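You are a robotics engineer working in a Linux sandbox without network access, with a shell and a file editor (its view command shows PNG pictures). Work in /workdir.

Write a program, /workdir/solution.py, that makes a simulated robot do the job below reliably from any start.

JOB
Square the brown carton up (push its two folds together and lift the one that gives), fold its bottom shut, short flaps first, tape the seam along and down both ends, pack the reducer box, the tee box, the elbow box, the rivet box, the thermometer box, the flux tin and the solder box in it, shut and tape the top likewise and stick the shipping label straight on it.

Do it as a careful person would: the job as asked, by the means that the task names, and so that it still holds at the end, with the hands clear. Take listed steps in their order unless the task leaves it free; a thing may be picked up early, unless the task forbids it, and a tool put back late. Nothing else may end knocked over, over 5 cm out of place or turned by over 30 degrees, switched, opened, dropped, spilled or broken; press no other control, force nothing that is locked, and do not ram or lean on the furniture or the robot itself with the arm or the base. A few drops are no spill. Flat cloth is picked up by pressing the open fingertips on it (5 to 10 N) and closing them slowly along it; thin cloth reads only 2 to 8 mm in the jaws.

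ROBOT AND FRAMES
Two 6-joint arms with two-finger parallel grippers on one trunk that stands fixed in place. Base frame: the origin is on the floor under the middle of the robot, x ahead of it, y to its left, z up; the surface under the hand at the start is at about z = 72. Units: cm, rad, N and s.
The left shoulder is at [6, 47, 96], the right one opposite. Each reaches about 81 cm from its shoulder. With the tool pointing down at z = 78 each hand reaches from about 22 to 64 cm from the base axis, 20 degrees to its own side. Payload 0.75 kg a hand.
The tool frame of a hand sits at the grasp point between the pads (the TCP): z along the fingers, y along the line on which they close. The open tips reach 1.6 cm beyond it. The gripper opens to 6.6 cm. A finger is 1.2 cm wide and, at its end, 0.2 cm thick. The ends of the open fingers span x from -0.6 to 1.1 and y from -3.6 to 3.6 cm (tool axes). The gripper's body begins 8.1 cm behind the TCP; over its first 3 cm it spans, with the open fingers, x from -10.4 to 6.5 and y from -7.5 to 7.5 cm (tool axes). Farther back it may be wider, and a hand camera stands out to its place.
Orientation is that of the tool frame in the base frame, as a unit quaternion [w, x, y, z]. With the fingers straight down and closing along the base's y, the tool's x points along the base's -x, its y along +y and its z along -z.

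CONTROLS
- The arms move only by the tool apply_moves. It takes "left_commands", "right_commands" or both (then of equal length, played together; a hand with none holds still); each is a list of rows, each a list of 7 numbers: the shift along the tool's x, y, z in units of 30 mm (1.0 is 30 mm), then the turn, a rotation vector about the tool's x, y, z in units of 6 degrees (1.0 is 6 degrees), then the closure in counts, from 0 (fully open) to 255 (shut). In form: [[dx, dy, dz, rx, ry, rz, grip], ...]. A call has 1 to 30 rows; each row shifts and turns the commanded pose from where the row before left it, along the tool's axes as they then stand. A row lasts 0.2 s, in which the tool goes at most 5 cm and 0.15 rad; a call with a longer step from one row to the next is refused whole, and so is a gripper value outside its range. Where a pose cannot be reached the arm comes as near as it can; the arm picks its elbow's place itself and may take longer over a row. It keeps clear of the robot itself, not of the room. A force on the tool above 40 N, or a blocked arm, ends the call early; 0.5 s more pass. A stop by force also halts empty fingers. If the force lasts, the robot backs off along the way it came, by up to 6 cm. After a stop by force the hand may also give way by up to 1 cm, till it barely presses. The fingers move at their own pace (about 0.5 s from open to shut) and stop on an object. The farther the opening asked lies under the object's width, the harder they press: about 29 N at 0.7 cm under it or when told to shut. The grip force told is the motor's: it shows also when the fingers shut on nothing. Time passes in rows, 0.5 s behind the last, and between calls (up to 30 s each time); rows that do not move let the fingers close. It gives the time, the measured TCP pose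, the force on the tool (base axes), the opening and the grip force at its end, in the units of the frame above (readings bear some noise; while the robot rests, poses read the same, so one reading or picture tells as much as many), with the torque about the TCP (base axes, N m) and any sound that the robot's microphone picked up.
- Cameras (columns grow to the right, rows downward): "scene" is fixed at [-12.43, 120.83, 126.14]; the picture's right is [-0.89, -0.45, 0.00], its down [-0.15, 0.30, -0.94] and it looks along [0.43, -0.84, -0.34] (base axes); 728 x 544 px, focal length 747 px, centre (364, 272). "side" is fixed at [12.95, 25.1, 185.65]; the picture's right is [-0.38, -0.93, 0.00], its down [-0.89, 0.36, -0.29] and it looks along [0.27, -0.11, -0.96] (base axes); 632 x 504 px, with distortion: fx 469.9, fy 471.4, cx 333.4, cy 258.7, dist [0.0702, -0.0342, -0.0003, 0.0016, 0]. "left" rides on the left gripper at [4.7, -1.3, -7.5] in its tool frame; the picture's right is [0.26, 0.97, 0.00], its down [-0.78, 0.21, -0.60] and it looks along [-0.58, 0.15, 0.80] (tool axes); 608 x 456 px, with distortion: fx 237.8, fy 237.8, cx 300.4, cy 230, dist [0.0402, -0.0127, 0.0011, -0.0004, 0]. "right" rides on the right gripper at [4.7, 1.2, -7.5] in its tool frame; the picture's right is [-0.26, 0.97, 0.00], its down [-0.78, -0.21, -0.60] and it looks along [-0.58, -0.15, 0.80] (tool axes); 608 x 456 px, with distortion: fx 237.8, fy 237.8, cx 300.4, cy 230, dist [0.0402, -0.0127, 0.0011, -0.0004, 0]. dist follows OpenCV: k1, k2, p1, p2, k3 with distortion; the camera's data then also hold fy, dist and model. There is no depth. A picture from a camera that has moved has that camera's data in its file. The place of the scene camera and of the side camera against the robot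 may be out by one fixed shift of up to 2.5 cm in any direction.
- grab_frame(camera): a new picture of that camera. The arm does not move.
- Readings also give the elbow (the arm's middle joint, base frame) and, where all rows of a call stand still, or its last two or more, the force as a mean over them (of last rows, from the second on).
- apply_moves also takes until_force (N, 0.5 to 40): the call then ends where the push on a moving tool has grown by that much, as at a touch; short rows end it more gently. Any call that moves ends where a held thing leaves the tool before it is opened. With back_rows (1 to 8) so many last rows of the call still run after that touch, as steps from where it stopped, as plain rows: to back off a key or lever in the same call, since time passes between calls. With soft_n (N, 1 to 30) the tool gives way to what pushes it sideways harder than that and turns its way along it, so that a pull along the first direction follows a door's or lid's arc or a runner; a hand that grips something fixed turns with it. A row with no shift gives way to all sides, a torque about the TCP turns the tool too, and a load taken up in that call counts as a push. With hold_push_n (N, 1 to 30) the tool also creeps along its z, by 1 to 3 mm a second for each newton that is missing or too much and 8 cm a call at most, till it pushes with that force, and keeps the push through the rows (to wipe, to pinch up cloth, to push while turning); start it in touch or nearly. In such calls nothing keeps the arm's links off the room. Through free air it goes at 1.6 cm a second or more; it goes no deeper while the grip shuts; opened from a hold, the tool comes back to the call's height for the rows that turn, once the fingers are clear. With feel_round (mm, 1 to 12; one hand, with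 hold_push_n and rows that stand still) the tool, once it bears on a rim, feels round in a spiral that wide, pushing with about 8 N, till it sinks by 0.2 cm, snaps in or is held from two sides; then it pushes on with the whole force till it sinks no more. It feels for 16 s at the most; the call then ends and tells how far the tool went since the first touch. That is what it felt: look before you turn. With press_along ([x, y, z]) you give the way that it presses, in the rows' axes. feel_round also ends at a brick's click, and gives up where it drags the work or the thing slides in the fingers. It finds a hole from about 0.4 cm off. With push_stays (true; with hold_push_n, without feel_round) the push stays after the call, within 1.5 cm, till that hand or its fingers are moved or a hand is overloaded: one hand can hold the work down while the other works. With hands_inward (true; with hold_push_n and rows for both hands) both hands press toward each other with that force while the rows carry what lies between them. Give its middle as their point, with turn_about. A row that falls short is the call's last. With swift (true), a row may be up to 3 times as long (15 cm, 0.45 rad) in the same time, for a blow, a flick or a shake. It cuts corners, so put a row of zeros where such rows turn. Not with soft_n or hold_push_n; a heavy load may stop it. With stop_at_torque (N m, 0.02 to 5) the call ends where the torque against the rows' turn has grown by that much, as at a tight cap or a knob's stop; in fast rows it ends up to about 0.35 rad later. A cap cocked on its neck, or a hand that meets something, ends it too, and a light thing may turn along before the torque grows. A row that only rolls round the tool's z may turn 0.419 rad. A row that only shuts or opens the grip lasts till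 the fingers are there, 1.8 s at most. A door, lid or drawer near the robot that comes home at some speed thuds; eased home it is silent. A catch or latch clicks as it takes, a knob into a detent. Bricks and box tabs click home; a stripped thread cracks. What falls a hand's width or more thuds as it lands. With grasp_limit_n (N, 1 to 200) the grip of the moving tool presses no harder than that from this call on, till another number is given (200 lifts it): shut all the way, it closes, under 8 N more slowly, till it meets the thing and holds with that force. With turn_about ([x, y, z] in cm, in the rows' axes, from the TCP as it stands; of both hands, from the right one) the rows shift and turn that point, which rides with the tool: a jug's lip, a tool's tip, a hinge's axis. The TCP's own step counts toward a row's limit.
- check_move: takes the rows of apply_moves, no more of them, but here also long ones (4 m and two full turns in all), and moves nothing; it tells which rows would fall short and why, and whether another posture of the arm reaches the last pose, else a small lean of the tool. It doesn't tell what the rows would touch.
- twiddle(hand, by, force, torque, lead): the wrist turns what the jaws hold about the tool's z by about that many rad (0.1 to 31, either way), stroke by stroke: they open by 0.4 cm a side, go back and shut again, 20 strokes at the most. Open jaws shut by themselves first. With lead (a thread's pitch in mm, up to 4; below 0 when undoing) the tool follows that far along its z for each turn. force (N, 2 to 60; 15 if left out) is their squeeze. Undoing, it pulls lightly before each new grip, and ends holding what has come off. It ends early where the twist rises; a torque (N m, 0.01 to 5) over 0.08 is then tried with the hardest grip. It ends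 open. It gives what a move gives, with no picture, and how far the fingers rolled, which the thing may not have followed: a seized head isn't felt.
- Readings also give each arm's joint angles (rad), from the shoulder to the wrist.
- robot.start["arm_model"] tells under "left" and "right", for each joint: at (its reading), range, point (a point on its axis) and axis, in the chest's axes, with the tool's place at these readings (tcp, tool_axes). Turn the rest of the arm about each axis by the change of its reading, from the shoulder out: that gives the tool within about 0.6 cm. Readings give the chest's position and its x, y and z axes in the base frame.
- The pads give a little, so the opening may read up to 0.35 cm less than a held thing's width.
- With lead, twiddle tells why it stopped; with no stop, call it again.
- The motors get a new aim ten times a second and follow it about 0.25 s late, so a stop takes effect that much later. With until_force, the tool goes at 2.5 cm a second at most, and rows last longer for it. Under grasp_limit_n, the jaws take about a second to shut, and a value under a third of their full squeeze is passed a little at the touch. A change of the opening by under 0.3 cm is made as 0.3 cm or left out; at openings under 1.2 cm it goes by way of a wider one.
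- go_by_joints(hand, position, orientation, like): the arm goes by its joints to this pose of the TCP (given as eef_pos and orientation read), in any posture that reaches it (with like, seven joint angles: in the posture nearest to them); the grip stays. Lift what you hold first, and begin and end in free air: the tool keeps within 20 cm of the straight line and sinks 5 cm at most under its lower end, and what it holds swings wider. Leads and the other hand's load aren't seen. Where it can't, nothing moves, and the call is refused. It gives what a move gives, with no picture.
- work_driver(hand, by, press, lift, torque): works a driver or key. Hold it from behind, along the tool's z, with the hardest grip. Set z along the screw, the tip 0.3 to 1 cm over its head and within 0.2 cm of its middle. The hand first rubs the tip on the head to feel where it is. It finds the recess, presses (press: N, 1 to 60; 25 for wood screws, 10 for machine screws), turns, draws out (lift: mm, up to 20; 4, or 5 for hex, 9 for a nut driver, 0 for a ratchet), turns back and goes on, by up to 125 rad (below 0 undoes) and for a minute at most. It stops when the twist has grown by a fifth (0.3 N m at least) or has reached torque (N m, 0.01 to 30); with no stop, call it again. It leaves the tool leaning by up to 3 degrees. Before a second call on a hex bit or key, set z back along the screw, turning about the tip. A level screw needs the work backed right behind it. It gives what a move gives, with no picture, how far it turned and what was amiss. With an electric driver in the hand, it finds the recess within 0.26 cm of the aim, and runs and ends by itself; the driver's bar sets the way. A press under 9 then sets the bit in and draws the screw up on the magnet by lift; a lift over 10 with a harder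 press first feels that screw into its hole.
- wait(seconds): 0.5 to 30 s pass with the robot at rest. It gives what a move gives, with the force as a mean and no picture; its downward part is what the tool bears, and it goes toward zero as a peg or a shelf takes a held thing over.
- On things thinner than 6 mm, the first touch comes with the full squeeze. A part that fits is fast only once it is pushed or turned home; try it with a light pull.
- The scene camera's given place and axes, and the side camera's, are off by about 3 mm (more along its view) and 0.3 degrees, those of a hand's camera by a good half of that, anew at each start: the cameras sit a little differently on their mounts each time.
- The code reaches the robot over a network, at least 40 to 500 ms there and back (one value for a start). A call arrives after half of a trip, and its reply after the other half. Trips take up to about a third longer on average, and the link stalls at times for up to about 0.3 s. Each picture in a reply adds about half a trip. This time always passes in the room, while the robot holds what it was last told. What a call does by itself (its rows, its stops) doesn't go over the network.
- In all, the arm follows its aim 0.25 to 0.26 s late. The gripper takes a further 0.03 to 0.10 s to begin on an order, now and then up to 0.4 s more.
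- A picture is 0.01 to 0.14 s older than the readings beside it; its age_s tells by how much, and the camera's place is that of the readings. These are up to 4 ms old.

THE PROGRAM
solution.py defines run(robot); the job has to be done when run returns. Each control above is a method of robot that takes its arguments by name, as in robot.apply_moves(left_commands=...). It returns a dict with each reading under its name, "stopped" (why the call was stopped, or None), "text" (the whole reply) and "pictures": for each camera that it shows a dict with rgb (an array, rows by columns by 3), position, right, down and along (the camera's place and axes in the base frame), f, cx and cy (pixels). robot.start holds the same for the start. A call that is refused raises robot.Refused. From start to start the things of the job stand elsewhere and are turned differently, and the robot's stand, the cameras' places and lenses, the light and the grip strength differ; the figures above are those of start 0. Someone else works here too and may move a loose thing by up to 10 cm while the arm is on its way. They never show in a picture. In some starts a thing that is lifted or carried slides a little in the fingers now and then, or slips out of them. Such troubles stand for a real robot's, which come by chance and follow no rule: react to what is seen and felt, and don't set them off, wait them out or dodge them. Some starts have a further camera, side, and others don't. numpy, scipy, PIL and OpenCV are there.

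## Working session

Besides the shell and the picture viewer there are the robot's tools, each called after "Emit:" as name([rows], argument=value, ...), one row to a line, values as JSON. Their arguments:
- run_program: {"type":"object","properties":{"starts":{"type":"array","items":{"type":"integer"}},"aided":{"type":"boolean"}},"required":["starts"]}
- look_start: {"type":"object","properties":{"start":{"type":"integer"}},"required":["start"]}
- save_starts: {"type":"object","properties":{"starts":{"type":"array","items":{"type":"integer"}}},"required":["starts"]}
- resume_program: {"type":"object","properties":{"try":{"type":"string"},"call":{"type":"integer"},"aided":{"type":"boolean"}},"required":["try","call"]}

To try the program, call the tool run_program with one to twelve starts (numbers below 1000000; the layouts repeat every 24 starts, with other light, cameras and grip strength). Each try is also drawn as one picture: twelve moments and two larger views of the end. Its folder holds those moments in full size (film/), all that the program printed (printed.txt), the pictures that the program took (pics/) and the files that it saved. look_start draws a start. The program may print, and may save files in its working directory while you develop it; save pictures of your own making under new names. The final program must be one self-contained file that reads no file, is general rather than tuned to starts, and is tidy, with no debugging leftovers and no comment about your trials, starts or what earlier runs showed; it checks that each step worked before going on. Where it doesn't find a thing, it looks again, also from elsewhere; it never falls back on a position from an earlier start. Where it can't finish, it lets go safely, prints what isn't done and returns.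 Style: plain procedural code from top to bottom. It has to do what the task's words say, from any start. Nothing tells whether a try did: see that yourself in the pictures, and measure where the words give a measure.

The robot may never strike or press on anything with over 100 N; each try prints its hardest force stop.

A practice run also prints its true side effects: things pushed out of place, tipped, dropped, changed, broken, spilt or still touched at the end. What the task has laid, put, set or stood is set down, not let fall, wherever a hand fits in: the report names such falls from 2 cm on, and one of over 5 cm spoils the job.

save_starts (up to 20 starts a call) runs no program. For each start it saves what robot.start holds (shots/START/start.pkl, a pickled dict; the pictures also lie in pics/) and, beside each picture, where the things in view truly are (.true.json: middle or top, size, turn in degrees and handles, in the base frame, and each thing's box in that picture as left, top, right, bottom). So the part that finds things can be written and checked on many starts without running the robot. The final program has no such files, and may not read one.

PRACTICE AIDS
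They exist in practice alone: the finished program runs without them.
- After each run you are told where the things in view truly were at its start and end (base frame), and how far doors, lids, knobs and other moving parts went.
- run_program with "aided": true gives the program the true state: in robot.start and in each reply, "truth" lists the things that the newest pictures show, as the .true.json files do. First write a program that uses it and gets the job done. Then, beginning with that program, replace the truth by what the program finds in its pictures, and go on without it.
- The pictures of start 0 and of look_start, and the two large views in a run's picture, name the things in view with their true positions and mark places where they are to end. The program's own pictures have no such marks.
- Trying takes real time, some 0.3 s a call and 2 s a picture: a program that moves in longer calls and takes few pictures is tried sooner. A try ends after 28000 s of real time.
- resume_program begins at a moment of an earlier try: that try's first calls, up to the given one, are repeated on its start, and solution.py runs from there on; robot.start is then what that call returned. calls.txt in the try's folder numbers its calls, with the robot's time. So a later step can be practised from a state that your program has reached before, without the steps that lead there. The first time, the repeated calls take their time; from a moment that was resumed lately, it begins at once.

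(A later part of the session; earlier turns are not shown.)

```bash
cd /workdir; cat dev/src/70_carton.py
```

```text
# ---------------------------------------------------------------- squaring the carton up

FLAT_HEIGHT, LANDING = 1.3, -0.6


def at_left_fold(pose, line, inward, height, tilt=23, force=NO_FORCE):
    """The left hand's aim at the flat carton's left fold, on a line along it; the force is in the carton's axes."""
    return corner_at(placed((inward - 20.5, line, TABLE + height), pose), leaning(pose[2], tilt), 0, turn(Z, pose[2]) @ force)


def at_right_fold(pose, line, inward, height, force=NO_FORCE):
    """The open right hand with one fingertip hooked over the right fold, and the other at a height over the carton."""
    R = turn(X, 14) @ turn(Z, -35) @ leaning(180, 0, 90)
    hook = vec(21.05 - inward, line + 0.3, TABLE + height - 0.8)
    return tips_at(placed(hook + OPEN / 2 * R[:, 1], pose), turn(Z, pose[2]) @ R, OPEN, turn(Z, pose[2]) @ force)


def waist_lever(poses, line):
    """The longer of the levers with which a push between the folds works on the arms' first joints."""
    across = np.column_stack([-sin(poses[:, 2]), cos(poses[:, 2])])
    return np.max([((poses[:, :2] - shoulder[:2]) * across).sum(1) + line for shoulder in SHOULDER.values()], 0)


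def squaring_costs(poses, line):
    """How badly the flat carton lies at each pose for the hands to come down beside its folds."""
    blocks = blocks_of(set(S.things) - {"carton"})
    frames = [(vec(x, y, 0), turn(Z, yaw)) for x, y, yaw in poses]
    outline = block_points((-20.5, -13.6, TABLE + 0.5), (20.5, 13.6, TABLE + 0.6))[::2]
    costs = 3 * np.maximum(0.8 - room(outline, frames, blocks), 0) ** 2
    for hand, aim in zip(HANDS, (at_left_fold(0 * Z, line, LANDING, 0.45), at_right_fold(0 * Z, line, LANDING, FLAT_HEIGHT))):
        points = aim.p + hand_points(hand, aim.opening) @ aim.R.T
        free = room(points[points[:, 2] < TABLE + 9], frames, blocks)
        costs += 0.6 * np.maximum(1.4 - free, 0) ** 2 + 4 * np.maximum(0.4 - free, 0) ** 2
    x, y, yaw = poses.T
    cramped = np.maximum(39 + 0.2 * (yaw + 90) - x, 0) + 0.5 * np.maximum(y - 8, 0)
    return costs + 0.6 * cramped + 0.3 * np.maximum(waist_lever(poses, line) - 33, 0) + 0.02 * np.abs(x - 41)


def plan_squaring():
    """The best pose for the flat carton, whether it has to be moved there, and the line to push along."""
    pose = S.things["carton"]
    poses = np.vstack([pose, grid(np.arange(39, 48), pose[1] + span(8, 0.5), -90 + span(8, 4))])
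    lines = (-4.0, -3.0, -1.5)
    costs = np.array([squaring_costs(poses, line) + 0.02 * line for line in lines])
    best = poses[costs.min(0).argmin()]
    note("   squaring", pose, costs[:, 0], "best", best, costs.min().round(2))  #D
    return best, costs[:, 0].min() > costs.min() + 0.6, lines[costs[:, 0].argmin()]


def drag_flat_carton(goal):
    """Slides the flat carton to a pose under the fingertips of both hands."""
    start = S.things["carton"]

    def press(hand, share, height, force=0):
        points = [placed((15 * MIRROR[hand], 0, TABLE + 1 + 0.3 * MIRROR[hand] + height), start + s * (goal - start))
                  for s in (share, 0, 1)]
        way = (points[2] - points[1]) / (norm(points[2] - points[1]) + 1) * (0 < share)
        return tips_at(points[0], leaning(40 * MIRROR[hand], 10), 0, force * (0.4 * way - Z))

    sprung = S.sizes["carton"][2]
    for hand in HANDS:
        travel(hand, press(hand, 0, 8 + sprung), press(hand, 0, 0), press(hand, 1, 0))
    move(free=True, **{hand: press(hand, 0, 2.5 + sprung) for hand in HANDS})
    move(step=1, **{hand: [press(hand, 0, 0)] + [press(hand, share, 0, 6) for share in (0, 0.02, 0.5, 1)]
                    + [press(hand, 1, 0.5), press(hand, 1, 6 + sprung)] for hand in HANDS})


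def place_flat_carton():
    """Brings the flat carton to where there is room, and the hands over its folds. Returns the line to push along."""
    goal, must_move, line = plan_squaring()
    drift = np.zeros(3)
    for drags in range(4):
        if must_move:
            drag_flat_carton(goal - drift)
        pose = goal if must_move else S.things["carton"]
        travel("left", at_left_fold(pose, line, LANDING, 8), at_left_fold(pose, line, 7, 1.5, 44))
        travel("right", at_right_fold(pose, line, LANDING, 10 + S.sizes["carton"][2]), at_right_fold(pose, line, 10, 17))
        if S.sizes["carton"][2]:
            check(not see_tube(), "the carton does not lie as it did")
        else:
            see_flat_things()
        drift += np.clip(0.5 * (S.things["carton"] - pose), -0.8, 0.8) * must_move
        goal, must_move, line = plan_squaring()
        if not must_move:
            break
    return line


def square_up():
    """Pushes the two folds together and lifts the right one, till the carton lies as a square tube."""
    line = place_flat_carton()
    pose = S.things["carton"]
    squeeze = min(28, 880 / waist_lever(pose[None], line)[0])

    def lower(height, inward=0, force=0):
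        return dict(left=at_left_fold(pose, line, LANDING, 0.47 + height + high["left"], force=-force * Z),
                    right=at_right_fold(pose, line, LANDING + inward, FLAT_HEIGHT + height + high["right"], -force * Z))

    def lift(*stages):
        """Each stage is the angle of the short walls, the squeeze and the right hand's downward push."""
        ways = {"left": [], "right": []}
        for angle, force, down in stages:
            slide, up = np.interp(angle, (35, 70), (LANDING, 7)), np.interp(angle, (22, 35, 80), (0, 0.4, 1.1))
            ways["left"].append(at_left_fold(pose, line, slide + up * cos(angle), 0.47 + up + high["left"],
                                             np.interp(angle, (50, 80), (23, 44)), force * X - Z * (angle < 30)))
            ways["right"].append(at_right_fold(pose, line, 17 * (1 - cos(angle)) - slide, 0.7 + 17 * sin(angle) + high["right"],
                                               -force * X - down * Z))
        move(step=0.8, **ways)
        overshoot = (measured("left").p - aimed("left").p - measured("right").p + aimed("right").p) @ heading(pose[2])
        note("   overshoot", stages[-1], round(overshoot, 1))  #D
        check(overshoot < 2.5, "a finger has slipped off the carton's fold")
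        return overshoot

    sprung, high = S.sizes["carton"][2], dict.fromkeys(HANDS, 0)
    move(free=True, **lower(5 + sprung))
    move(free=True, **lower(2 + sprung))
    settle(*HANDS)
    move(step=0.6, rest=1, **lower(0, force=5))
    high = {hand: np.clip(measured(hand).p[2] - aimed(hand).p[2] + 0.05, -0.4, 0.3) for hand in HANDS}
    note("   felt", high)  #D
    move(**lower(0, force=2))
    move(step=0.3, **lower(0, 1.5, 2))
    lift((2, 6, 1), (2, 12, 0))
    lift((4, 14, -1), (4, squeeze, -1), (4, squeeze, -1), (7, squeeze, -1), (7, squeeze, -1), (12, squeeze, 0), (22, 18, 3))
    if lift((35, 10, 4), (50, 7, 4)) < -2.6:
        lift((35, 8, 0), (18, 8, 0), (2, 8, 0), (2, 0, 0))
        raise Trouble("the carton does not give")
    lift((65, 5, 5), (80, 4, 7), (90, 3, 12))
    S.stance, S.flaps, S.carton = LYING, [0, 0, 0, 0], vec(*placed((-1.6, 0, 0), pose)[:2], pose[2] + 180)
    del S.things["carton"]
    move(step=1.5, left=[shifted(aimed("left"), out * heading(S.carton[2]) + up * Z) for out, up in ((0.5, 1.5), (2, 10))])
    see_carton()


def on_carton(aim, pose=None):
    """An aim, given in the axes of the carton from the middle of its upper face, in the base frame."""
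    pose = S.carton if pose is None else pose
    top = S.stance.height + (HALF_WIDTH + CARD if S.stance.tilt else HALF_HEIGHT)
    axes = turn(Z, pose[2])
    return Aim(placed(aim.p + top * Z, pose), axes @ aim.R, aim.opening, (aim.push.reshape(2, 3) @ axes.T).ravel())


def crease_force(angle, radius, torque, rest=0):
    """The force that holds a flap at an angle, at a radius from its crease."""
    yielding = (rest + 4.9) / 0.573
    return torque / radius * np.clip((angle - rest) / (yielding - rest), 0, 1) * np.interp(angle, (90, 120), (1, 0.6))


def in_carton(point):
    """A point of the base frame in the axes of the carton."""
    return (point - on_carton(Aim(0 * Z, np.eye(3))).p) @ turn(Z, S.carton[2])


def tips_of(hand):
    """Where a hand's fingertips are, in the axes of the carton."""
    return in_carton(backed(measured(hand), -1.6).p)


def pinning(hand, height, force=0):
    """Fingertips on the upper wall of the lying tube, which they keep from springing flat."""
    point, R, opening = (7 * X, leaning(180, 45), 4) if hand == "left" else (1.5 * Y, leaning(-30, 40), 6)
    return on_carton(tips_at(point + (height + 0.4) * Z, R, opening, force * (0.5 * X - Z)))


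def pin(hand):
    travel(hand, pinning(hand, 4), pinning(hand, 0))
    move(step=1, **{hand: [pinning(hand, 0.3), pinning(hand, 0, 16 if hand == "left" else 22)]})
    check(abs(tips_of(hand)[2]) < 1.5, "the carton does not stand square")


def unpin(hand):
    aim = aimed(hand)
    move(step=1.5, **{hand: [shifted(aim, 0 * Z), shifted(aim, 6 * Z - 2 * MIRROR[hand] * heading(S.carton[2]))]})


def lock_square():
    """Folds one short flap into the tube, which keeps it from springing flat again."""
    hinge = vec(HALF_LENGTH + CARD, HALF_HEIGHT - CARD, -7.7)

    def fold(angle, away=0):
        inward = -X * cos(angle) - Y * sin(angle)
        point = hinge + 6 * (Y * cos(angle) - X * sin(angle)) - away * inward
        return on_carton(tips_at(point, leaning(-180 + 0.38 * angle, 75), 0, inward * crease_force(angle, 6, 27) * (away == 0)))

    for hand, other in (HANDS, HANDS[::-1]):
        pin(hand)
        unpin(other)
    travel("left", fold(-10, 2), fold(0), fold(110))
    see_carton()
    angle = -10
    for _ in range(3):
        move(step=1, left=[fold(a) for a in np.linspace(angle, 110, 9)])
        see_carton(100, 0, 0, 0)
        angle = azimuth_of(tips_of("left") - hinge) % 360 - 90
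        note("   lock angle", round(angle))  #D
        if angle > 96:
            break
    check(88 < angle < 140, "the short flap does not fold in")
    move(step=1.5, left=[fold(a, 0.3) for a in (85, 65, 45, 25)] + [fold(0, 1), fold(-10, 4)])
    unpin("right")


def square_and_lock():
    if not (S.failures and see_tube()):
        square_up()
        lock_square()
        check(see_tube(), "the carton has sprung back")


# ---------------------------------------------------------------- turning the carton

def push_round(goal):
    """Turns the standing carton clockwise on the table, with a fingertip on each end wall."""
    def push(hand, pose, away=0, up=0):
        point = -MIRROR[hand] * vec(HALF_LENGTH + CARD + away - 0.1, -6, 0) + (up - 2.5) * Z
        return on_carton(corner_at(point, leaning(180, 55) if hand == "left" else leaning(-45, 35, 45), 0), pose)

    if S.carton[2] - goal[2] < 15:
        return
    for hand in HANDS:
        travel(hand, push(hand, S.carton, 2.5, 6), push(hand, S.carton), push(hand, goal))
    confirm_carton()
    move(step=2.5, free=True, **{hand: push(hand, S.carton, 2) for hand in HANDS})
    move(step=1.2, spin=0.09, **{hand: [push(hand, pose) for pose in np.linspace(S.carton, goal, 6)] for hand in HANDS})
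    move(step=2.5, **{hand: [push(hand, goal, 1.5), push(hand, goal, 2.5, 6)] for hand in HANDS})
    S.carton = goal
    see_carton()


def carry_round(stance, goal, grips):
    """Squeezes the end walls at these points and turns the carton a quarter turn away from the robot."""
    corners = np.array([o + a * u + b * v for o, u, v in carton_faces(S.stance, S.flaps) for a in (0, 1) for b in (0, 1)])
    corners -= S.stance.height * Z
    slants = {}

    def hold(hand, middle, axes, out=0, force=0, slant=None):
        to_wall, forward = slant or slants[hand]
        inward, pointing = MIRROR[hand] * X, -Y * sin(forward) - Z * cos(forward)
        R = frame(sin(to_wall) * inward + cos(to_wall) * pointing, np.cross(inward, pointing))
        point = vec(0, *grips[hand]) - (HALF_LENGTH + CARD + out) * inward
        return corner_at(middle + axes @ point, axes @ R, 3.8, force * axes @ inward)

    def standing(up=0):
        return vec(*S.carton[:2], S.stance.height + up), turn(Z, S.carton[2])

    def path():
        half = (S.carton + goal) / 2
        steps = [standing(1.5)]
        for angle in range(0, 91, 15):
            height = TABLE + 2 - (corners @ turn(X, angle).T)[:, 2].min()
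            steps.append((vec(*(half + (goal - half) * angle / 90)[:2], height), turn(Z, goal[2]) @ turn(X, angle)))
        return steps + [(vec(*goal[:2], stance.height - 0.1), steps[-1][1])]

    def whole_way(hand, slant=None):
        return [hold(hand, *standing(7), 3.5, slant=slant)] + [hold(hand, *step, slant=slant) for step in path()]

    def merit(hand, slant):
        aims = whole_way(hand, slant)
        free = room(hand_points(hand, 3.8), aims + [shifted(aims[0], -7 * Z)], surroundings()).min()
        return min(ease(hand, aims), 0.3) + 0.1 * min(free, 1.5) - 0.003 * norm(vec(*slant) - (53, 45))

    for hand in HANDS:
        slants[hand] = max(itertools.product((50, 54, 60), (45, 35, 55, 25)), key=partial(merit, hand))
        note("   slant", hand, slants[hand], round(merit(hand, slants[hand]), 2))  #D
        travel(hand, *whole_way(hand))
    confirm_carton()
    move(free=True, **{hand: hold(hand, *standing(), 2) for hand in HANDS})
    move(step=0.7, **{hand: [hold(hand, *standing(), 0.5), hold(hand, *standing(), 0, 12)] for hand in HANDS})
    move(step=1.7, spin=0.1, **{hand: [hold(hand, *step, 0, 12) for step in path()] for hand in HANDS})
    middle, axes = path()[-1]
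    move(step=1, **{hand: hold(hand, middle, axes, 2.5) for hand in HANDS})
    move(**{hand: hold(hand, middle + 9 * Z, axes, 5) for hand in HANDS})


def tip_over(stance, flaps, goal, grips):
    """Tips the carton into the next stance, in which its upper flaps are as given."""
    def has_tipped(place, reach):
        views = overview()
        fits = [(state, *fit_carton(views, state, place, angles, reach)) for state, angles in ((S.stance, S.flaps), (stance, flaps))]
        note("   tipped?", [round(fit[3], 2) for fit in fits])  #D
        S.stance, S.carton, S.flaps, share = max(fits, key=lambda fit: fit[3] - 0.2 * bool(fit[0].tilt))
        compare_carton(S.carton, S.flaps, share)  #D
        return S.stance == stance

    if not (S.failures and has_tipped((S.carton + goal) / 2, 15)):
        if not S.stance.tilt:
            push_round(vec(*S.carton[:2], goal[2]))
        carry_round(stance, goal, grips)
        check(has_tipped(goal, 5), "the carton does not tip over")


def stand_up():
    tip_over(BOTTOM_UP, ((40, 68), 0, 0, 0), free_spot(39, -1, 90), {"left": (2, -1), "right": (2, 1)})


# ---------------------------------------------------------------- folding the flaps

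FOR_TAPING = 39, 2, 150  # the carton's pose in which the gun reaches both ends of the seam


def on_flap(out, angle, radius, away):
    """A point off the outer face of the flap on the side `out`, and that face's normal."""
    normal = out * cos(angle) + Z * sin(angle)
    hinge = out * vec(HALF_LENGTH, HALF_WIDTH, 0)
    return hinge + radius * (Z * cos(angle) - out * sin(angle)) + (CARD + away) * normal, normal


def at_short_flap(hand, angle, away=0, rest=0):
    """Shut fingertips on the short flap at that hand's end."""
    radius = np.interp(angle, (-10, 0, 40, 60, 120), (7, 6.5, 7, 6.6, 5.2))
    point, normal = on_flap(-MIRROR[hand] * X, angle, radius, away + 0.15)
    tilt = np.interp(angle, (0, 60, 130), (32, 22, 10))
    R = leaning(180, tilt, -90) if hand == "left" else leaning(0, tilt)
    return on_carton(tips_at(point - CARD * Z, R, 0, -normal * crease_force(angle, radius, 27, rest) * (away == 0)))


def astride_edge(point, outward, height, away=0, force=0):
    """The open left hand with one fingertip outside a wall, and the other on the flap that folds from it."""
    R = leaning(azimuth_of(outward) + 180, 15, -90)
    middle = point + (away - OPEN / 2 * cos(15)) * outward + (height - OPEN / 2 * sin(15)) * Z
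    return on_carton(tips_at(middle, R, OPEN, -force * Z))


def astride_left_end(height, away=0, force=0):
    return astride_edge(vec(HALF_LENGTH + CARD, 1.5, 0), X, height, away, force)


def astride_far_side(height, away=0, force=0):
    return astride_edge(vec(1, -HALF_WIDTH - CARD, 0), -Y, height, away, force)


def pinching_far_flap(angle, radius, opening, inward=0, force=0, x=-7):
    """The right hand's fingers on both faces of the far flap."""
    fold = turn(-X, angle)
    R = fold @ leaning(0, np.interp(radius, (4.5, 10), (15, 30)))
    return on_carton(tips_at(vec(x, -HALF_WIDTH, 0) + fold @ vec(0, inward - CARD / 2, radius), R, opening, -force * Z))


def over_far_flap(angle, up=0, force=6):
    """The left fingers' flank on the far flap's edge, which it pushes straight down, so that the carton does not slide."""
    edge, face = on_flap(-Y, angle, FLAP, 0)[0], on_flap(-Y, angle, FLAP - 2.2, 0)[0]
    R = leaning(200, 58)
    tip = vec(7.5, edge[1] - 2.2, max(edge[2] - 0.5, face[2]) + up)
    return on_carton(tips_at(tip - 0.6 * R[:, 0], R, 0, -force * Z * (up == 0)))


def pinching_near_flap(height, opening, outward=0, force=0, pose=None):
    return on_carton(tips_at(vec(-7, HALF_WIDTH + CARD / 2 + outward, height), leaning(0, 20), opening, -force * Z), pose)


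def pressing_near_flap(angle, away=0, force=0):
    point, normal = on_flap(Y, angle, 6.7, away)
    R = leaning(-90, np.interp(angle, (0, 90), (35, 25)))
    return on_carton(corner_at(point, R, 0, -normal * (force + crease_force(angle, 6.7, 38)) * (away == 0)))


def leeway():
    """How far outside a wall a fingertip comes down to hold it."""
    return 1.3 + 0.4 * S.failures


def fold_short_flaps():
    """Folds both short flaps; the left hand stays on its flap and holds the carton."""
    fresh = S.flaps[0] < 30
    travel("right", backed(at_short_flap("right", -10, 1), 4), at_short_flap("right", 112),
           pinching_far_flap(0, 10, 4), pinching_far_flap(50, 0, 4))
    later = astride_left_end(8, leeway()), astride_left_end(0), over_far_flap(48, 3), over_far_flap(90)
    if fresh:
        travel("left", backed(at_short_flap("left", -10, 1), 4), at_short_flap("left", 112), *later)
    else:
        travel("left", *later)
    confirm_carton()
    angles = [0, 20, 40, 60, 80] + ([100, 118] if S.flaps[2] < 10 else [92])
    move(step=2, free=True, right=at_short_flap("right", -10, 1),
         left=at_short_flap("left", -10, 1) if fresh else astride_left_end(5, leeway()))
    if fresh:
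        move(step=1, left=[at_short_flap("left", a) for a in angles], right=[at_short_flap("right", a) for a in angles[:4]])
        move(step=2, left=[at_short_flap("left", 85, rest=62), at_short_flap("left", 58, 0.5), at_short_flap("left", 58, 3),
                           astride_left_end(8, leeway()), astride_left_end(5, leeway())])
    move(step=1, left=[astride_left_end(2, leeway(), 2), astride_left_end(-0.3, leeway(), 5), astride_left_end(-0.3, 0, 5)])
    check(tips_of("left")[2] < -0.2, "the left short flap does not go down")
    move(step=1, right=[at_short_flap("right", min(a, 108)) for a in angles[4 * fresh:]])
    S.flaps[:2] = 90, 90
    move(step=2.5, right=[at_short_flap("right", 85, rest=57), at_short_flap("right", 54, 0.5), at_short_flap("right", 54, 4),
                          on_carton(tips_at(vec(-7, -3, 10.5), leaning(0, 30), 5)), pinching_far_flap(0, 10.5, 5)])
    see_carton(90, (10, 90), *S.flaps[2:])
    check(S.flaps[1] > 35, "the right short flap does not stay in")


def hold_near_flap():
    """Pinches the near long flap with the right hand, which then holds the carton."""
    splay = -8 * sin(S.flaps[3])
    travel("right", pinching_near_flap(11, 5, 0.7 * splay), pinching_near_flap(3, 5), pinching_near_flap(3, 5, pose=free_spot(*FOR_TAPING)))
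    confirm_carton(7)
    move(free=True, right=[pinching_near_flap(10, 5, 0.7 * splay), pinching_near_flap(3, 5, 0.5 * splay)])
    move(rest=3, right=pinching_near_flap(3, 0))
    check(0.1 < opening_of("right") < 0.9, "the fingers have missed the near flap")


def fold_far_flap():
    """Pinches the far long flap at its crease and starts it over the short ones; the left hand presses it home."""
    splay = 0.4 + 5.6 * sin(S.flaps[2])
    move(step=2.5, free=True, right=[pinching_far_flap(0, 10.5, 5, splay), pinching_far_flap(0, 7, 5, splay),
                                     pinching_far_flap(0, 4, 4, 0.4)])
    settle("right")
    move(step=1, right=pinching_far_flap(0, -0.2, 2.6, 0.4, 4))
    move(rest=3, right=pinching_far_flap(0, -0.2, 0, force=4))
    check(0.1 < opening_of("right") < 0.6 and tips_of("right")[2] < 0.9, "the fingers have missed the far flap")
    move(step=0.5, spin=0.08, right=[pinching_far_flap(angle, -0.2, 0, force=3) for angle in (20, 40, 51)])
    check(opening_of("right") < 1.2, "the far flap jams on the short ones")
    S.flaps[:3] = 90, 90, 48
    move(step=2.5, left=[astride_left_end(2, 0.8), astride_left_end(11, 0.8)])
    move(free=True, left=over_far_flap(50, 4))
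    move(step=0.7, left=[over_far_flap(50, 0.5), over_far_flap(54)])
    peek("side")  #D
    move(rest=2, right=pinching_far_flap(50, 0.3, 1.4))
    peek("side", "scene")  #D
    out = [pinching_far_flap(51, radius, opening, x=x)
           for radius, opening, x in ((1.7, 1.6, -7.4), (3, 2.6, -7.8), (4.8, 4, -8.3), (5, 4, -17))]
    move(step=1.5, right=out[:2]); peek("side", "scene"); move(step=1.5, right=out[2]); peek("side", "scene"); out = out[3:]  #D
    move(step=1.5, right=out + [shifted(out[-1], 8 * Z - 2 * heading(S.carton[2]))])
    S.flaps[2] = 54
    hold_near_flap()
    move(step=0.8, left=[over_far_flap(65), over_far_flap(78, force=8), over_far_flap(92, force=13)])
    check(tips_of("left")[2] < 2, "the far flap does not go down")
    move(step=1.5, left=[over_far_flap(70, 0.3), over_far_flap(48, 0.5), over_far_flap(48, 4)])
    move(left=shifted(aimed("left"), vec(0, 8, 4)))


def fold_first_flaps():
    """Folds the short flaps and, over them, the far long flap."""
    if S.failures:
        see_carton((0, 88), (0, 88), (-12, 60), S.flaps[3])
    if S.flaps[2] < 35:
        fold_short_flaps()
        fold_far_flap()
        see_carton(85, 85, (2, 62), S.flaps[3])
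        check(S.flaps[2] > 35, "the far flap does not stay over the short ones")


def turn_for_taping():
    """Takes the carton by its near flap and turns it so that the tape gun can run along the seam."""
    goal = free_spot(*FOR_TAPING)
    if opening_of("right") > 0.9:
        hold_near_flap()
    move(step=1.5, spin=0.09, right=[pinching_near_flap(3.2, 0, pose=pose) for pose in np.linspace(S.carton, goal, 6)[1:]]
         + [pinching_near_flap(3, 0, force=3, pose=goal)])
    S.carton = goal


def fold_near_flap():
    """Folds the near long flap while the left hand holds the far one and the carton."""
    if S.failures:
        see_carton(85, 85, (30, 62), (-12, 60))
    rest = S.flaps[3]
    if rest > 35:
        return
    turn_for_taping()
    travel("left", astride_far_side(9, leeway()), astride_far_side(0))
    see_carton(85, 85, (30, 62), rest / 2)
    move(step=1.2, left=[astride_far_side(8, leeway()), astride_far_side(5, leeway(), 2),
                         astride_far_side(0.2, leeway(), 9), astride_far_side(0.1, 0, 8)])
    check(tips_of("left")[2] < 0.6, "the far flap does not go down")
    S.flaps[2] = 88
    move(rest=2, right=Aim(*aimed("right")[:2], 4))
    move(right=backed(aimed("right"), 8))
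    travel("right", backed(pressing_near_flap(rest - 8, 1), 4), pressing_near_flap(90))
    move(free=True, right=pressing_near_flap(rest - 8, 1))
    move(step=1, right=[pressing_near_flap(angle) for angle in np.linspace(rest + 2, 75, 5)] + [pressing_near_flap(92, force=3)])
    move(step=2, right=[pressing_near_flap(60, 0.3), pressing_near_flap(40, 2), backed(pressing_near_flap(30, 4), 12)],
         left=[astride_far_side(3, 0.8), astride_far_side(8, 0.8), shifted(astride_far_side(8, 0.8), vec(-5, 12, 3))])
    see_carton(85, 85, (30, 62), (2, 62))
    check(S.flaps[3] > 35, "the near flap does not stay in")
```

```bash
cd /workdir; cat dev/src/10_geometry.py dev/src/20_arm.py dev/src/30_motion.py
```

```text
"""Squares up a flat carton, tapes its bottom, packs it, tapes its top and labels it.

Lengths are in cm, forces in N, joint angles in rad and all other angles in degrees.
"""
import itertools
import re
from collections import namedtuple
from contextlib import suppress
from functools import partial
from types import SimpleNamespace

import cv2
import numpy as np
from scipy.optimize import minimize
from scipy.spatial.transform import Rotation


class Trouble(Exception):
    """A step has not done what it should."""


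S = SimpleNamespace()  # the robot and all that is known about it and the table
HANDS = ("left", "right")
TABLE = 72.0
X, Y, Z = np.eye(3)
CORNERS = np.array(list(itertools.product((-1.0, 1.0), repeat=3)))


def check(condition, complaint):
    if not condition:
        raise Trouble(complaint)


# ---------------------------------------------------------------- geometry

def vec(*values):
    return np.array(values, float)


def norm(v):
    return float(np.linalg.norm(v))


def unit(v):
    return np.asarray(v, float) / norm(v)


def cos(degrees):
    return np.cos(np.radians(degrees))


def sin(degrees):
    return np.sin(np.radians(degrees))


def wrap(degrees, period=360):
    return (degrees + period / 2) % period - period / 2


def heading(azimuth):
    return vec(cos(azimuth), sin(azimuth), 0)


def azimuth_of(v):
    return float(np.degrees(np.arctan2(v[1], v[0])))


def rotation(rotvec):
    return Rotation.from_rotvec(rotvec).as_matrix()


def rotvec_of(R):
    return Rotation.from_matrix(R).as_rotvec()


def turn(axis, degrees):
    return rotation(np.radians(degrees) * axis)


def frame(z, y):
    """Axes with the given z, and with y as near as can be to the given y."""
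    z = unit(z)
    y = unit(y - z * (y @ z))
    return np.column_stack([np.cross(y, z), y, z])


def grid(*axes):
    return np.stack(np.meshgrid(*axes, indexing="ij"), -1).reshape(-1, len(axes))


def span(reach, step):
    """Evenly spaced values from -reach to reach, with 0 among them."""
    count = int(round(reach / step))
    return step * np.arange(-count, count + 1)


def placed(points, pose):
    """Points of a thing that stands at pose = (x, y, yaw)."""
    return np.asarray(points, float) @ turn(Z, pose[2]).T + vec(pose[0], pose[1], 0)


def gap_to_block(points, low, high):
    """Distances of points from a block with these corners; negative inside it."""
    beyond = np.maximum(np.asarray(low) - points, points - np.asarray(high))
    return np.linalg.norm(np.maximum(beyond, 0), axis=-1) + np.minimum(beyond.max(-1), 0)


def least_squares(residuals, x, middle, sigma, scale, rounds=3):
    """Robust Gauss-Newton fit of x, which beforehand is known to be middle +- sigma."""
    for _ in range(rounds):
        r = residuals(x)
        J = np.column_stack([(residuals(x + step) - r) * 1e3 for step in np.diag(sigma) * 1e-3])
        weighted = J.T / (1 + (r / scale) ** 2) / 4
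        x = x - sigma * np.linalg.solve(weighted @ J + np.eye(len(x)), weighted @ r + (x - middle) / sigma)
    return x


def climb(score, x, steps):
    """The x near the given one with the highest score."""
    for share in (1, -0.5):
        simplex = np.vstack([x, x + share * np.diag(steps)])
        x = minimize(lambda x: -score(x), x, method="Nelder-Mead", options=dict(initial_simplex=simplex, maxfev=150)).x
    return x

# ---------------------------------------------------------------- the arms

SHOULDER = {"left": vec(6, 47, 96), "right": vec(6, -47, 96)}
MIRROR = {"left": -1, "right": 1}
UPPER_ARM, FOREARM, HAND_LENGTH = np.hypot(30, 5.955), 30.0, 19.97
ELBOW_BEND = np.arctan2(5.955, 30)
LOWEST = vec(-3.054, -1.815, 0.035, -3.054, -1.8326, -3.054)
HIGHEST = vec(3.054, 1.2217, 3.1067, 3.054, 2.199, 3.054)
GIVE = np.radians(vec(0.78, 0.2, 0.17, 2, 0.33, 2.5))  # how far the joints yield per N m
OPEN = 6.6


def about_z(angle):
    c, s = np.cos(angle), np.sin(angle)
    return np.array([[c, -s, 0], [s, c, 0], [0, 0, 1]])


def about_y(angle):
    c, s = np.cos(angle), np.sin(angle)
    return np.array([[c, 0, s], [0, 1, 0], [-s, 0, c]])


def joints_in(reply, hand):
    return np.delete(np.array(reply[hand + "_joint angles"], float), 2)


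def elbow_of(hand, q):
    return SHOULDER[hand] + UPPER_ARM * (about_z(MIRROR[hand] * q[0]) @ about_y(q[1] + ELBOW_BEND))[:, 2]


def tool_pose(hand, q):
    m = MIRROR[hand]
    forearm = about_z(m * q[0]) @ about_y(q[1] + q[2])
    R = forearm @ about_z(m * q[3]) @ about_y(q[4]) @ about_z(m * q[5])
    return elbow_of(hand, q) + FOREARM * forearm[:, 2] + HAND_LENGTH * R[:, 2], R


def wrist_of(hand, p, R):
    """The middle of the wrist, from the shoulder."""
    return p - HAND_LENGTH * R[:, 2] - SHOULDER[hand]


def postures(hand, p, R):
    """The two sets of joint angles that bring the tool to a pose, or as near to it as the arm reaches."""
    m = MIRROR[hand]
    wrist = wrist_of(hand, p, R)
    d = min(norm(wrist), UPPER_ARM + FOREARM - 0.01)
    waist = np.arctan2(wrist[1], wrist[0])
    lean = np.arctan2(np.hypot(wrist[0], wrist[1]), wrist[2])
    upper = lean - np.arccos((UPPER_ARM ** 2 + d ** 2 - FOREARM ** 2) / (2 * UPPER_ARM * d))
    fore = lean + np.arccos((FOREARM ** 2 + d ** 2 - UPPER_ARM ** 2) / (2 * FOREARM * d))
    M = (about_z(waist) @ about_y(fore)).T @ R
    return [vec(m * waist, upper - ELBOW_BEND, fore - upper + ELBOW_BEND,
                m * np.arctan2(s * M[1, 2], s * M[0, 2]), s * np.arccos(np.clip(M[2, 2], -1, 1)),
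                m * np.arctan2(s * M[2, 1], -s * M[2, 0])) for s in (1, -1)]


def posture_near(hand, p, R, near):
    """The joint angles for a pose that follow on smoothly from those given."""
    choices = postures(hand, p, R)
    for q in choices:
        q[[3, 5]] += 2 * np.pi * np.round((near - q)[[3, 5]] / (2 * np.pi))
    return min(choices, key=lambda q: np.abs(q - near).sum())


def jacobian(hand, q):
    """Motion of the tool (m, rad) per rad of each joint."""
    p, R = tool_pose(hand, q)
    moved = [tool_pose(hand, q + step) for step in 1e-5 * np.eye(6)]
    return np.column_stack([np.r_[(p2 - p) / 100, rotvec_of(R2 @ R.T)] for p2, R2 in moved]) / 1e-5


DOWNWARD = np.diag([-1.0, 1, -1])
TO_JOINTS = {hand: np.linalg.inv(jacobian(hand, postures(hand, SHOULDER[hand] + vec(32, 0, -16), DOWNWARD)[0]))
             for hand in HANDS}


def joint_offsets(hand, error):
    """How far the joints are off their readings, from the tool's shift and turn in a middling pose."""
    return TO_JOINTS[hand] @ error[6:]


# ---------------------------------------------------------------- poses to aim at

Aim = namedtuple("Aim", "p R opening push", defaults=(None, np.zeros(6)))  # push: force (N) and torque (N m)
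NO_FORCE = np.zeros(3)


def leaning(azimuth, tilt, roll=0):
    """The tool leaning from straight down toward an azimuth; unrolled, its camera is on the trailing side."""
    return turn(Z, azimuth) @ turn(Y, -tilt) @ DOWNWARD @ turn(Z, roll)


def tips_at(point, R, opening=None, force=NO_FORCE):
    return Aim(point - 1.6 * R[:, 2], R, opening, np.r_[force, NO_FORCE])


def corner_at(point, R, opening=None, force=NO_FORCE):
    """Aims the fingertips' corners that lie away from the camera."""
    return tips_at(point + 0.6 * R[:, 0], R, opening, force)


def shifted(aim, shift):
    return Aim(aim.p + shift, aim.R, aim.opening)


def backed(aim, distance):
    return shifted(aim, -distance * aim.R[:, 2])


def measured(hand):
    return Aim(*tool_pose(hand, true_joints(hand)))


def aimed(hand):
    arm = S.arm[hand]
    return Aim(*tool_pose(hand, arm.q), arm.opening, arm.push)


def true_joints(hand):
    return joints_in(S.reply, hand) + joint_offsets(hand, S.errors[hand])


def opening_of(hand):
    return S.reply[hand + "_opening"]


# ---------------------------------------------------------------- keeping clear

HAND_PARTS = {hand: [((-2.5, -7.5, -10.7), (2.5, 7.5, -8.1)), ((-2.8, -3, -22), (2.8, 3, -10.5)),
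                     ((-10.8, -2.4, -13.8), (-2.5, 2.4, -10.2)),
                     ((4.2, 1.25 * m - 1.2, -9.4), (6.6, 1.25 * m + 1.2, -6.8))] for hand, m in MIRROR.items()}


def block_points(low, high):
    """Points along the edges of a block."""
    axes = [np.linspace(a, b, int((b - a) / 2) + 2) for a, b in zip(low, high)]
    points = grid(*axes)
    return points[((points == low) | (points == high)).sum(1) >= 2]


BODY_POINTS = {hand: np.vstack([block_points(*part) for part in parts]) for hand, parts in HAND_PARTS.items()}


def finger_points(opening):
    a, b, outer, s = grid([-1, 1], [-1, 1], [0, 1], [0, 1, 2, 3, 4, 5, 6, 8]).T
    stout = np.minimum(s, 6)
    return np.column_stack([a * (0.6 + 0.36 * stout), b * (opening / 2 + outer * (0.2 + 0.4 * stout)), 1.6 - s])


def hand_points(hand, opening, load=None):
    """Points on a hand and on the blocks that it carries, in the tool's axes."""
    load = S.arm[hand].load if load is None else load
    return np.vstack([finger_points(opening), BODY_POINTS[hand]] + [block_points(*part) for part in load])


def hand_blocks(hand, aim):
    wide = S.arm[hand].opening / 2
    fingers = [((-1.4, -wide - 1, -1.5), (1.4, wide + 1, 1.6)), ((-2.6, -wide - 2.4, -8), (2.6, wide + 2.4, -1.5))]
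    return [(aim.p, aim.R, low, high) for low, high in HAND_PARTS[hand] + fingers + S.arm[hand].load]


def gaps(points, blocks):
    """The distance of each point from the nearest block, given as origin, axes and two corners."""
    return np.min([gap_to_block((points - origin) @ R, low, high) for origin, R, low, high in blocks], 0)


def room(points, aims, blocks):
    """The least distance from the blocks of points that ride with the tool, at each of these poses."""
    return gaps(np.array([aim[0] + points @ aim[1].T for aim in aims]), blocks).min(1)


# ---------------------------------------------------------------- moving

Row = namedtuple("Row", "q opening push")


def adopt(hand):
    """Takes the pose in which the arm stands as the commanded one, as the robot does after a stop."""
    arm = S.arm[hand]
    arm.q, arm.sent = true_joints(hand), tool_pose(hand, joints_in(S.reply, hand))
    arm.push, arm.way, arm.bias = np.zeros((3, 6))


def as_read(hand, q):
    return np.clip(q - joint_offsets(hand, S.errors[hand]) - S.arm[hand].bias, LOWEST + 0.004, HIGHEST - 0.004)


def command(hand, row):
    """The robot's row for these joint angles, led by what friction, weight and the push take away."""
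    arm = S.arm[hand]
    arm.way = np.clip(arm.way + (row.q - arm.q) / 0.002, -1, 1)
    offsets = joint_offsets(hand, S.errors[hand])
    arm.q, arm.opening, arm.push = np.clip(row.q, LOWEST + offsets, HIGHEST + offsets), row.opening, row.push
    weight = norm(wrist_of(hand, *tool_pose(hand, row.q))[:2]) / 9.5
    lead = np.radians(vec(0.12, 0.15 + 0.09 * weight, 0.47, 0.2, 0.25, 0.12) * arm.way - vec(0, 0.1 * weight, 0, 0, 0, 0))
    if row.push.any():
        lead += GIVE * (jacobian(hand, row.q).T @ row.push)
    (p0, R0), (p, R) = arm.sent, tool_pose(hand, as_read(hand, row.q + lead))
    shift, spin = (p - p0) @ R0, rotvec_of(R0.T @ R)
    shift *= 4.95 / max(norm(shift), 4.95)
    spin *= 0.149 / max(norm(spin), 0.149)
    arm.sent = p0 + R0 @ shift, R0 @ rotation(spin)
    return [*map(float, shift / 3), *map(float, np.degrees(spin) / 6), float(np.clip(255 * (1 - row.opening / OPEN), 0, 255))]


def play(rows, free=False):
    """Plays each hand's rows. Where they end in free air, the arm's error there is learnt."""
    count = max(map(len, rows.values()))
    audit(rows)  #D
    for first in range(0, count, 30):
        commands = {hand + "_commands": [command(hand, own[min(i, len(own) - 1)]) for i in range(first, min(first + 30, count))]
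                    for hand, own in rows.items()}
        S.reply = S.robot.apply_moves(**commands)
        S.heard += re.findall(r"\w+", S.reply["text"].partition("heard:")[2].partition("\n")[0])
        report(rows)  #D
        for hand in HANDS:
            if S.reply["stopped"] or (hand in rows and hand + " hand out of reach" in S.reply["text"]):
                adopt(hand)
        check(not S.reply["stopped"], S.reply["stopped"])
    for hand in rows if free else ():
        S.arm[hand].bias += np.clip(true_joints(hand) - S.arm[hand].q, -0.03, 0.03) * vec(0.6, 0.6, 0.6, 0.2, 0.6, 0.2)


def straight_rows(hand, q, start, aim, count):
    spin = rotvec_of(start.R.T @ aim.R)
    rows = []
    for share in np.arange(1, count + 1) / count:
        q = posture_near(hand, start.p + share * (aim.p - start.p), start.R @ rotation(share * spin), q)
        rows.append(Row(q, start.opening if aim.opening is None else aim.opening, start.push + share * (aim.push - start.push)))
    return rows


def rows_needed(start, aim, step, spin=0.125):
    steps = norm(aim.p - start.p) / step, norm(rotvec_of(start.R.T @ aim.R)) / spin, norm(aim.push - start.push) / 3
    return int(max(steps) + 0.999) or 1


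def move(step=4.0, spin=0.125, rest=0, free=False, **ways):
    """Moves one hand or both, in step, along straight lines through their lists of aims."""
    ways = {hand: way if isinstance(way, list) else [way] for hand, way in ways.items()}
    rows = {hand: [Row(S.arm[hand].q, S.arm[hand].opening, S.arm[hand].push)] for hand in ways}
    for i in range(max(map(len, ways.values()))):
        legs = {hand: (Aim(*tool_pose(hand, rows[hand][-1].q), *rows[hand][-1][1:]), way[min(i, len(way) - 1)])
                for hand, way in ways.items()}
        count = max(rows_needed(*leg, step, spin) for leg in legs.values())
        for hand, leg in legs.items():
            rows[hand] += straight_rows(hand, rows[hand][-1].q, *leg, count)
    play({hand: own[1:] + own[-1:] * rest for hand, own in rows.items()}, free)


def set_fingers(hand, opening):
    arm = S.arm[hand]
    play({hand: [Row(arm.q, opening, arm.push)] * 4})


def settle(*hands):
    """Brings hands in free air closer to their aims."""
    for _ in range(2):
        astray = [hand for hand in hands if norm(measured(hand).p - aimed(hand).p) > 0.2]
        for hand in astray:
            lag = S.arm[hand].q - true_joints(hand)
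            S.arm[hand].way = np.where(np.abs(lag) > 0.002, np.sign(lag), S.arm[hand].way)
        if astray:
            play({hand: [Row(S.arm[hand].q, S.arm[hand].opening, S.arm[hand].push)] * 2 for hand in astray}, True)


def joint_paths(hand, aims):
    """For both postures of the wrist: the room (rad) to joint limits, stretched elbow and wrist, and the path."""
    paths = []
    for q in postures(hand, aims[0].p, aims[0].R):
        path = [q]
        for start, aim in zip(aims, aims[1:]):
            path += [row.q for row in straight_rows(hand, path[-1], start, aim, rows_needed(start, aim, 5, 0.25))]
        read = np.array(path) - joint_offsets(hand, S.errors[hand])
        margins = read - LOWEST, HIGHEST - read, read[:, 2] - ELBOW_BEND, np.abs(read[:, 4])
        paths.append((min(margin.min() for margin in margins), np.array(path)))
    return paths


def effort(hand, q):
    """How much it takes to get to these joint angles."""
    return np.abs(q - S.arm[hand].q).sum() + 3 * (q[4] * S.arm[hand].q[4] < 0)


def posture_for(hand, aims):
    """Joint angles for the first of the aims from which the arm can follow the others."""
    margin, path = max(joint_paths(hand, aims), key=lambda choice: min(choice[0], 0.25) - 0.005 * effort(hand, choice[1][0]))
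    if margin < 0.12: note("   MARGIN", hand, round(margin, 2), path[0], path.min(0), path.max(0))  #D
    return path[0]


def ease(hand, aims):
    """How much room (rad), up to what is ample, the joints have along these aims."""
    return min(0.4, max(margin for margin, _ in joint_paths(hand, aims)))


def joint_rows(hand, start, goal):
    poses = [Aim(*tool_pose(hand, q)) for q in np.linspace(start, goal, 11)]
    speed = max(max(norm(b.p - a.p) / 4.2, norm(rotvec_of(a.R.T @ b.R)) / 0.13) for a, b in zip(poses, poses[1:]))
    return list(np.linspace(start, goal, int(max(10 * speed, np.abs(goal - start).max() / 0.16)) + 2)[1:])


def detour(hand, q, shift):
    """Joint angles along a straight line from q."""
    start = Aim(*tool_pose(hand, q))
    return [q] + [row.q for row in straight_rows(hand, q, start, shifted(start, shift), int(norm(shift) / 4) + 1)]


def clear_route(hand, goal, opening):
    """A way out, across and in to these joint angles that keeps the hand clear of everything."""
    other = HANDS[hand == "left"]
    blocks = obstacles() + hand_blocks(other, aimed(other))
    points = hand_points(hand, max(opening, S.arm[hand].opening))
    aside = -MIRROR[hand] * Y
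    shifts = [0 * Z, 6 * Z, 12 * Z, 6 * Z + 10 * aside, 19 * Z, 14 * Z + 18 * aside]
    wanted = min(3.0, room(points, [tool_pose(hand, q) for q in (S.arm[hand].q, goal)], blocks).min() - 0.2)
    best = (-np.inf, [], [goal], [])
    for out, back in sorted(itertools.product(shifts, shifts), key=lambda pair: norm(pair[0]) + norm(pair[1])):
        leaving, coming = detour(hand, S.arm[hand].q, out), detour(hand, goal, back)[::-1]
        between = joint_rows(hand, leaving[-1], coming[0])
        read = np.array(leaving[1:] + coming[:-1]).reshape(-1, 6) - joint_offsets(hand, S.errors[hand])
        if (read < LOWEST - 0.1).any() or (read > HIGHEST + 0.1).any():
            continue
        ends = room(points, [tool_pose(hand, q) for q in leaving + coming], blocks).min() - wanted
        middle = room(points, [tool_pose(hand, q) for q in between], blocks)
        share = np.linspace(0, 1, len(middle))
        score = min(ends, (middle - np.minimum(3.0, wanted + 1.0 * len(middle) * np.minimum(share, 1 - share))).min())
        if score > best[0]:
            best = (score, leaving[1:] if out.any() else [], between, coming[1:] if back.any() else [])
        if score >= 0:
            break
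    if best[0] < 0: note("   ROUTE", hand, round(best[0], 1), round(wanted, 1))  #D
    check(best[0] > -3, f"the {hand} hand finds no clear way")
    return best[1:]


def flip_wrist(hand, q):
    """Goes by joints to the wrist's other posture, which rows cannot reach."""
    arm = S.arm[hand]
    read = as_read(hand, q)
    p, R = tool_pose(hand, read)
    S.reply = S.robot.go_by_joints(hand=hand, position=p.tolist(), like=np.insert(read, 2, 0).tolist(),
                                   orientation=np.roll(Rotation.from_matrix(R).as_quat(), 1).tolist())
    arm.q, arm.sent = q, (p, R)
    report([hand])  #D
    if S.reply["stopped"]:
        adopt(hand)
    check(not S.reply["stopped"], S.reply["stopped"])


def travel(hand, *aims, goal=None):
    """Takes a hand through free air to the first aim, in a posture that also suits the later ones."""
    goal = posture_for(hand, aims) if goal is None else goal
    opening = S.arm[hand].opening if aims[0].opening is None else aims[0].opening
    leaving, between, coming = clear_route(hand, goal, opening)
    rows = [Row(q, S.arm[hand].opening, aims[0].push) for q in leaving]
    if goal[4] * S.arm[hand].q[4] < 0:
        if rows:
            play({hand: rows})
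        flip_wrist(hand, between[-1])
        rows, between = [], between[-1:]
    play({hand: rows + [Row(q, opening, aims[0].push) for q in between + coming]}, True)
```

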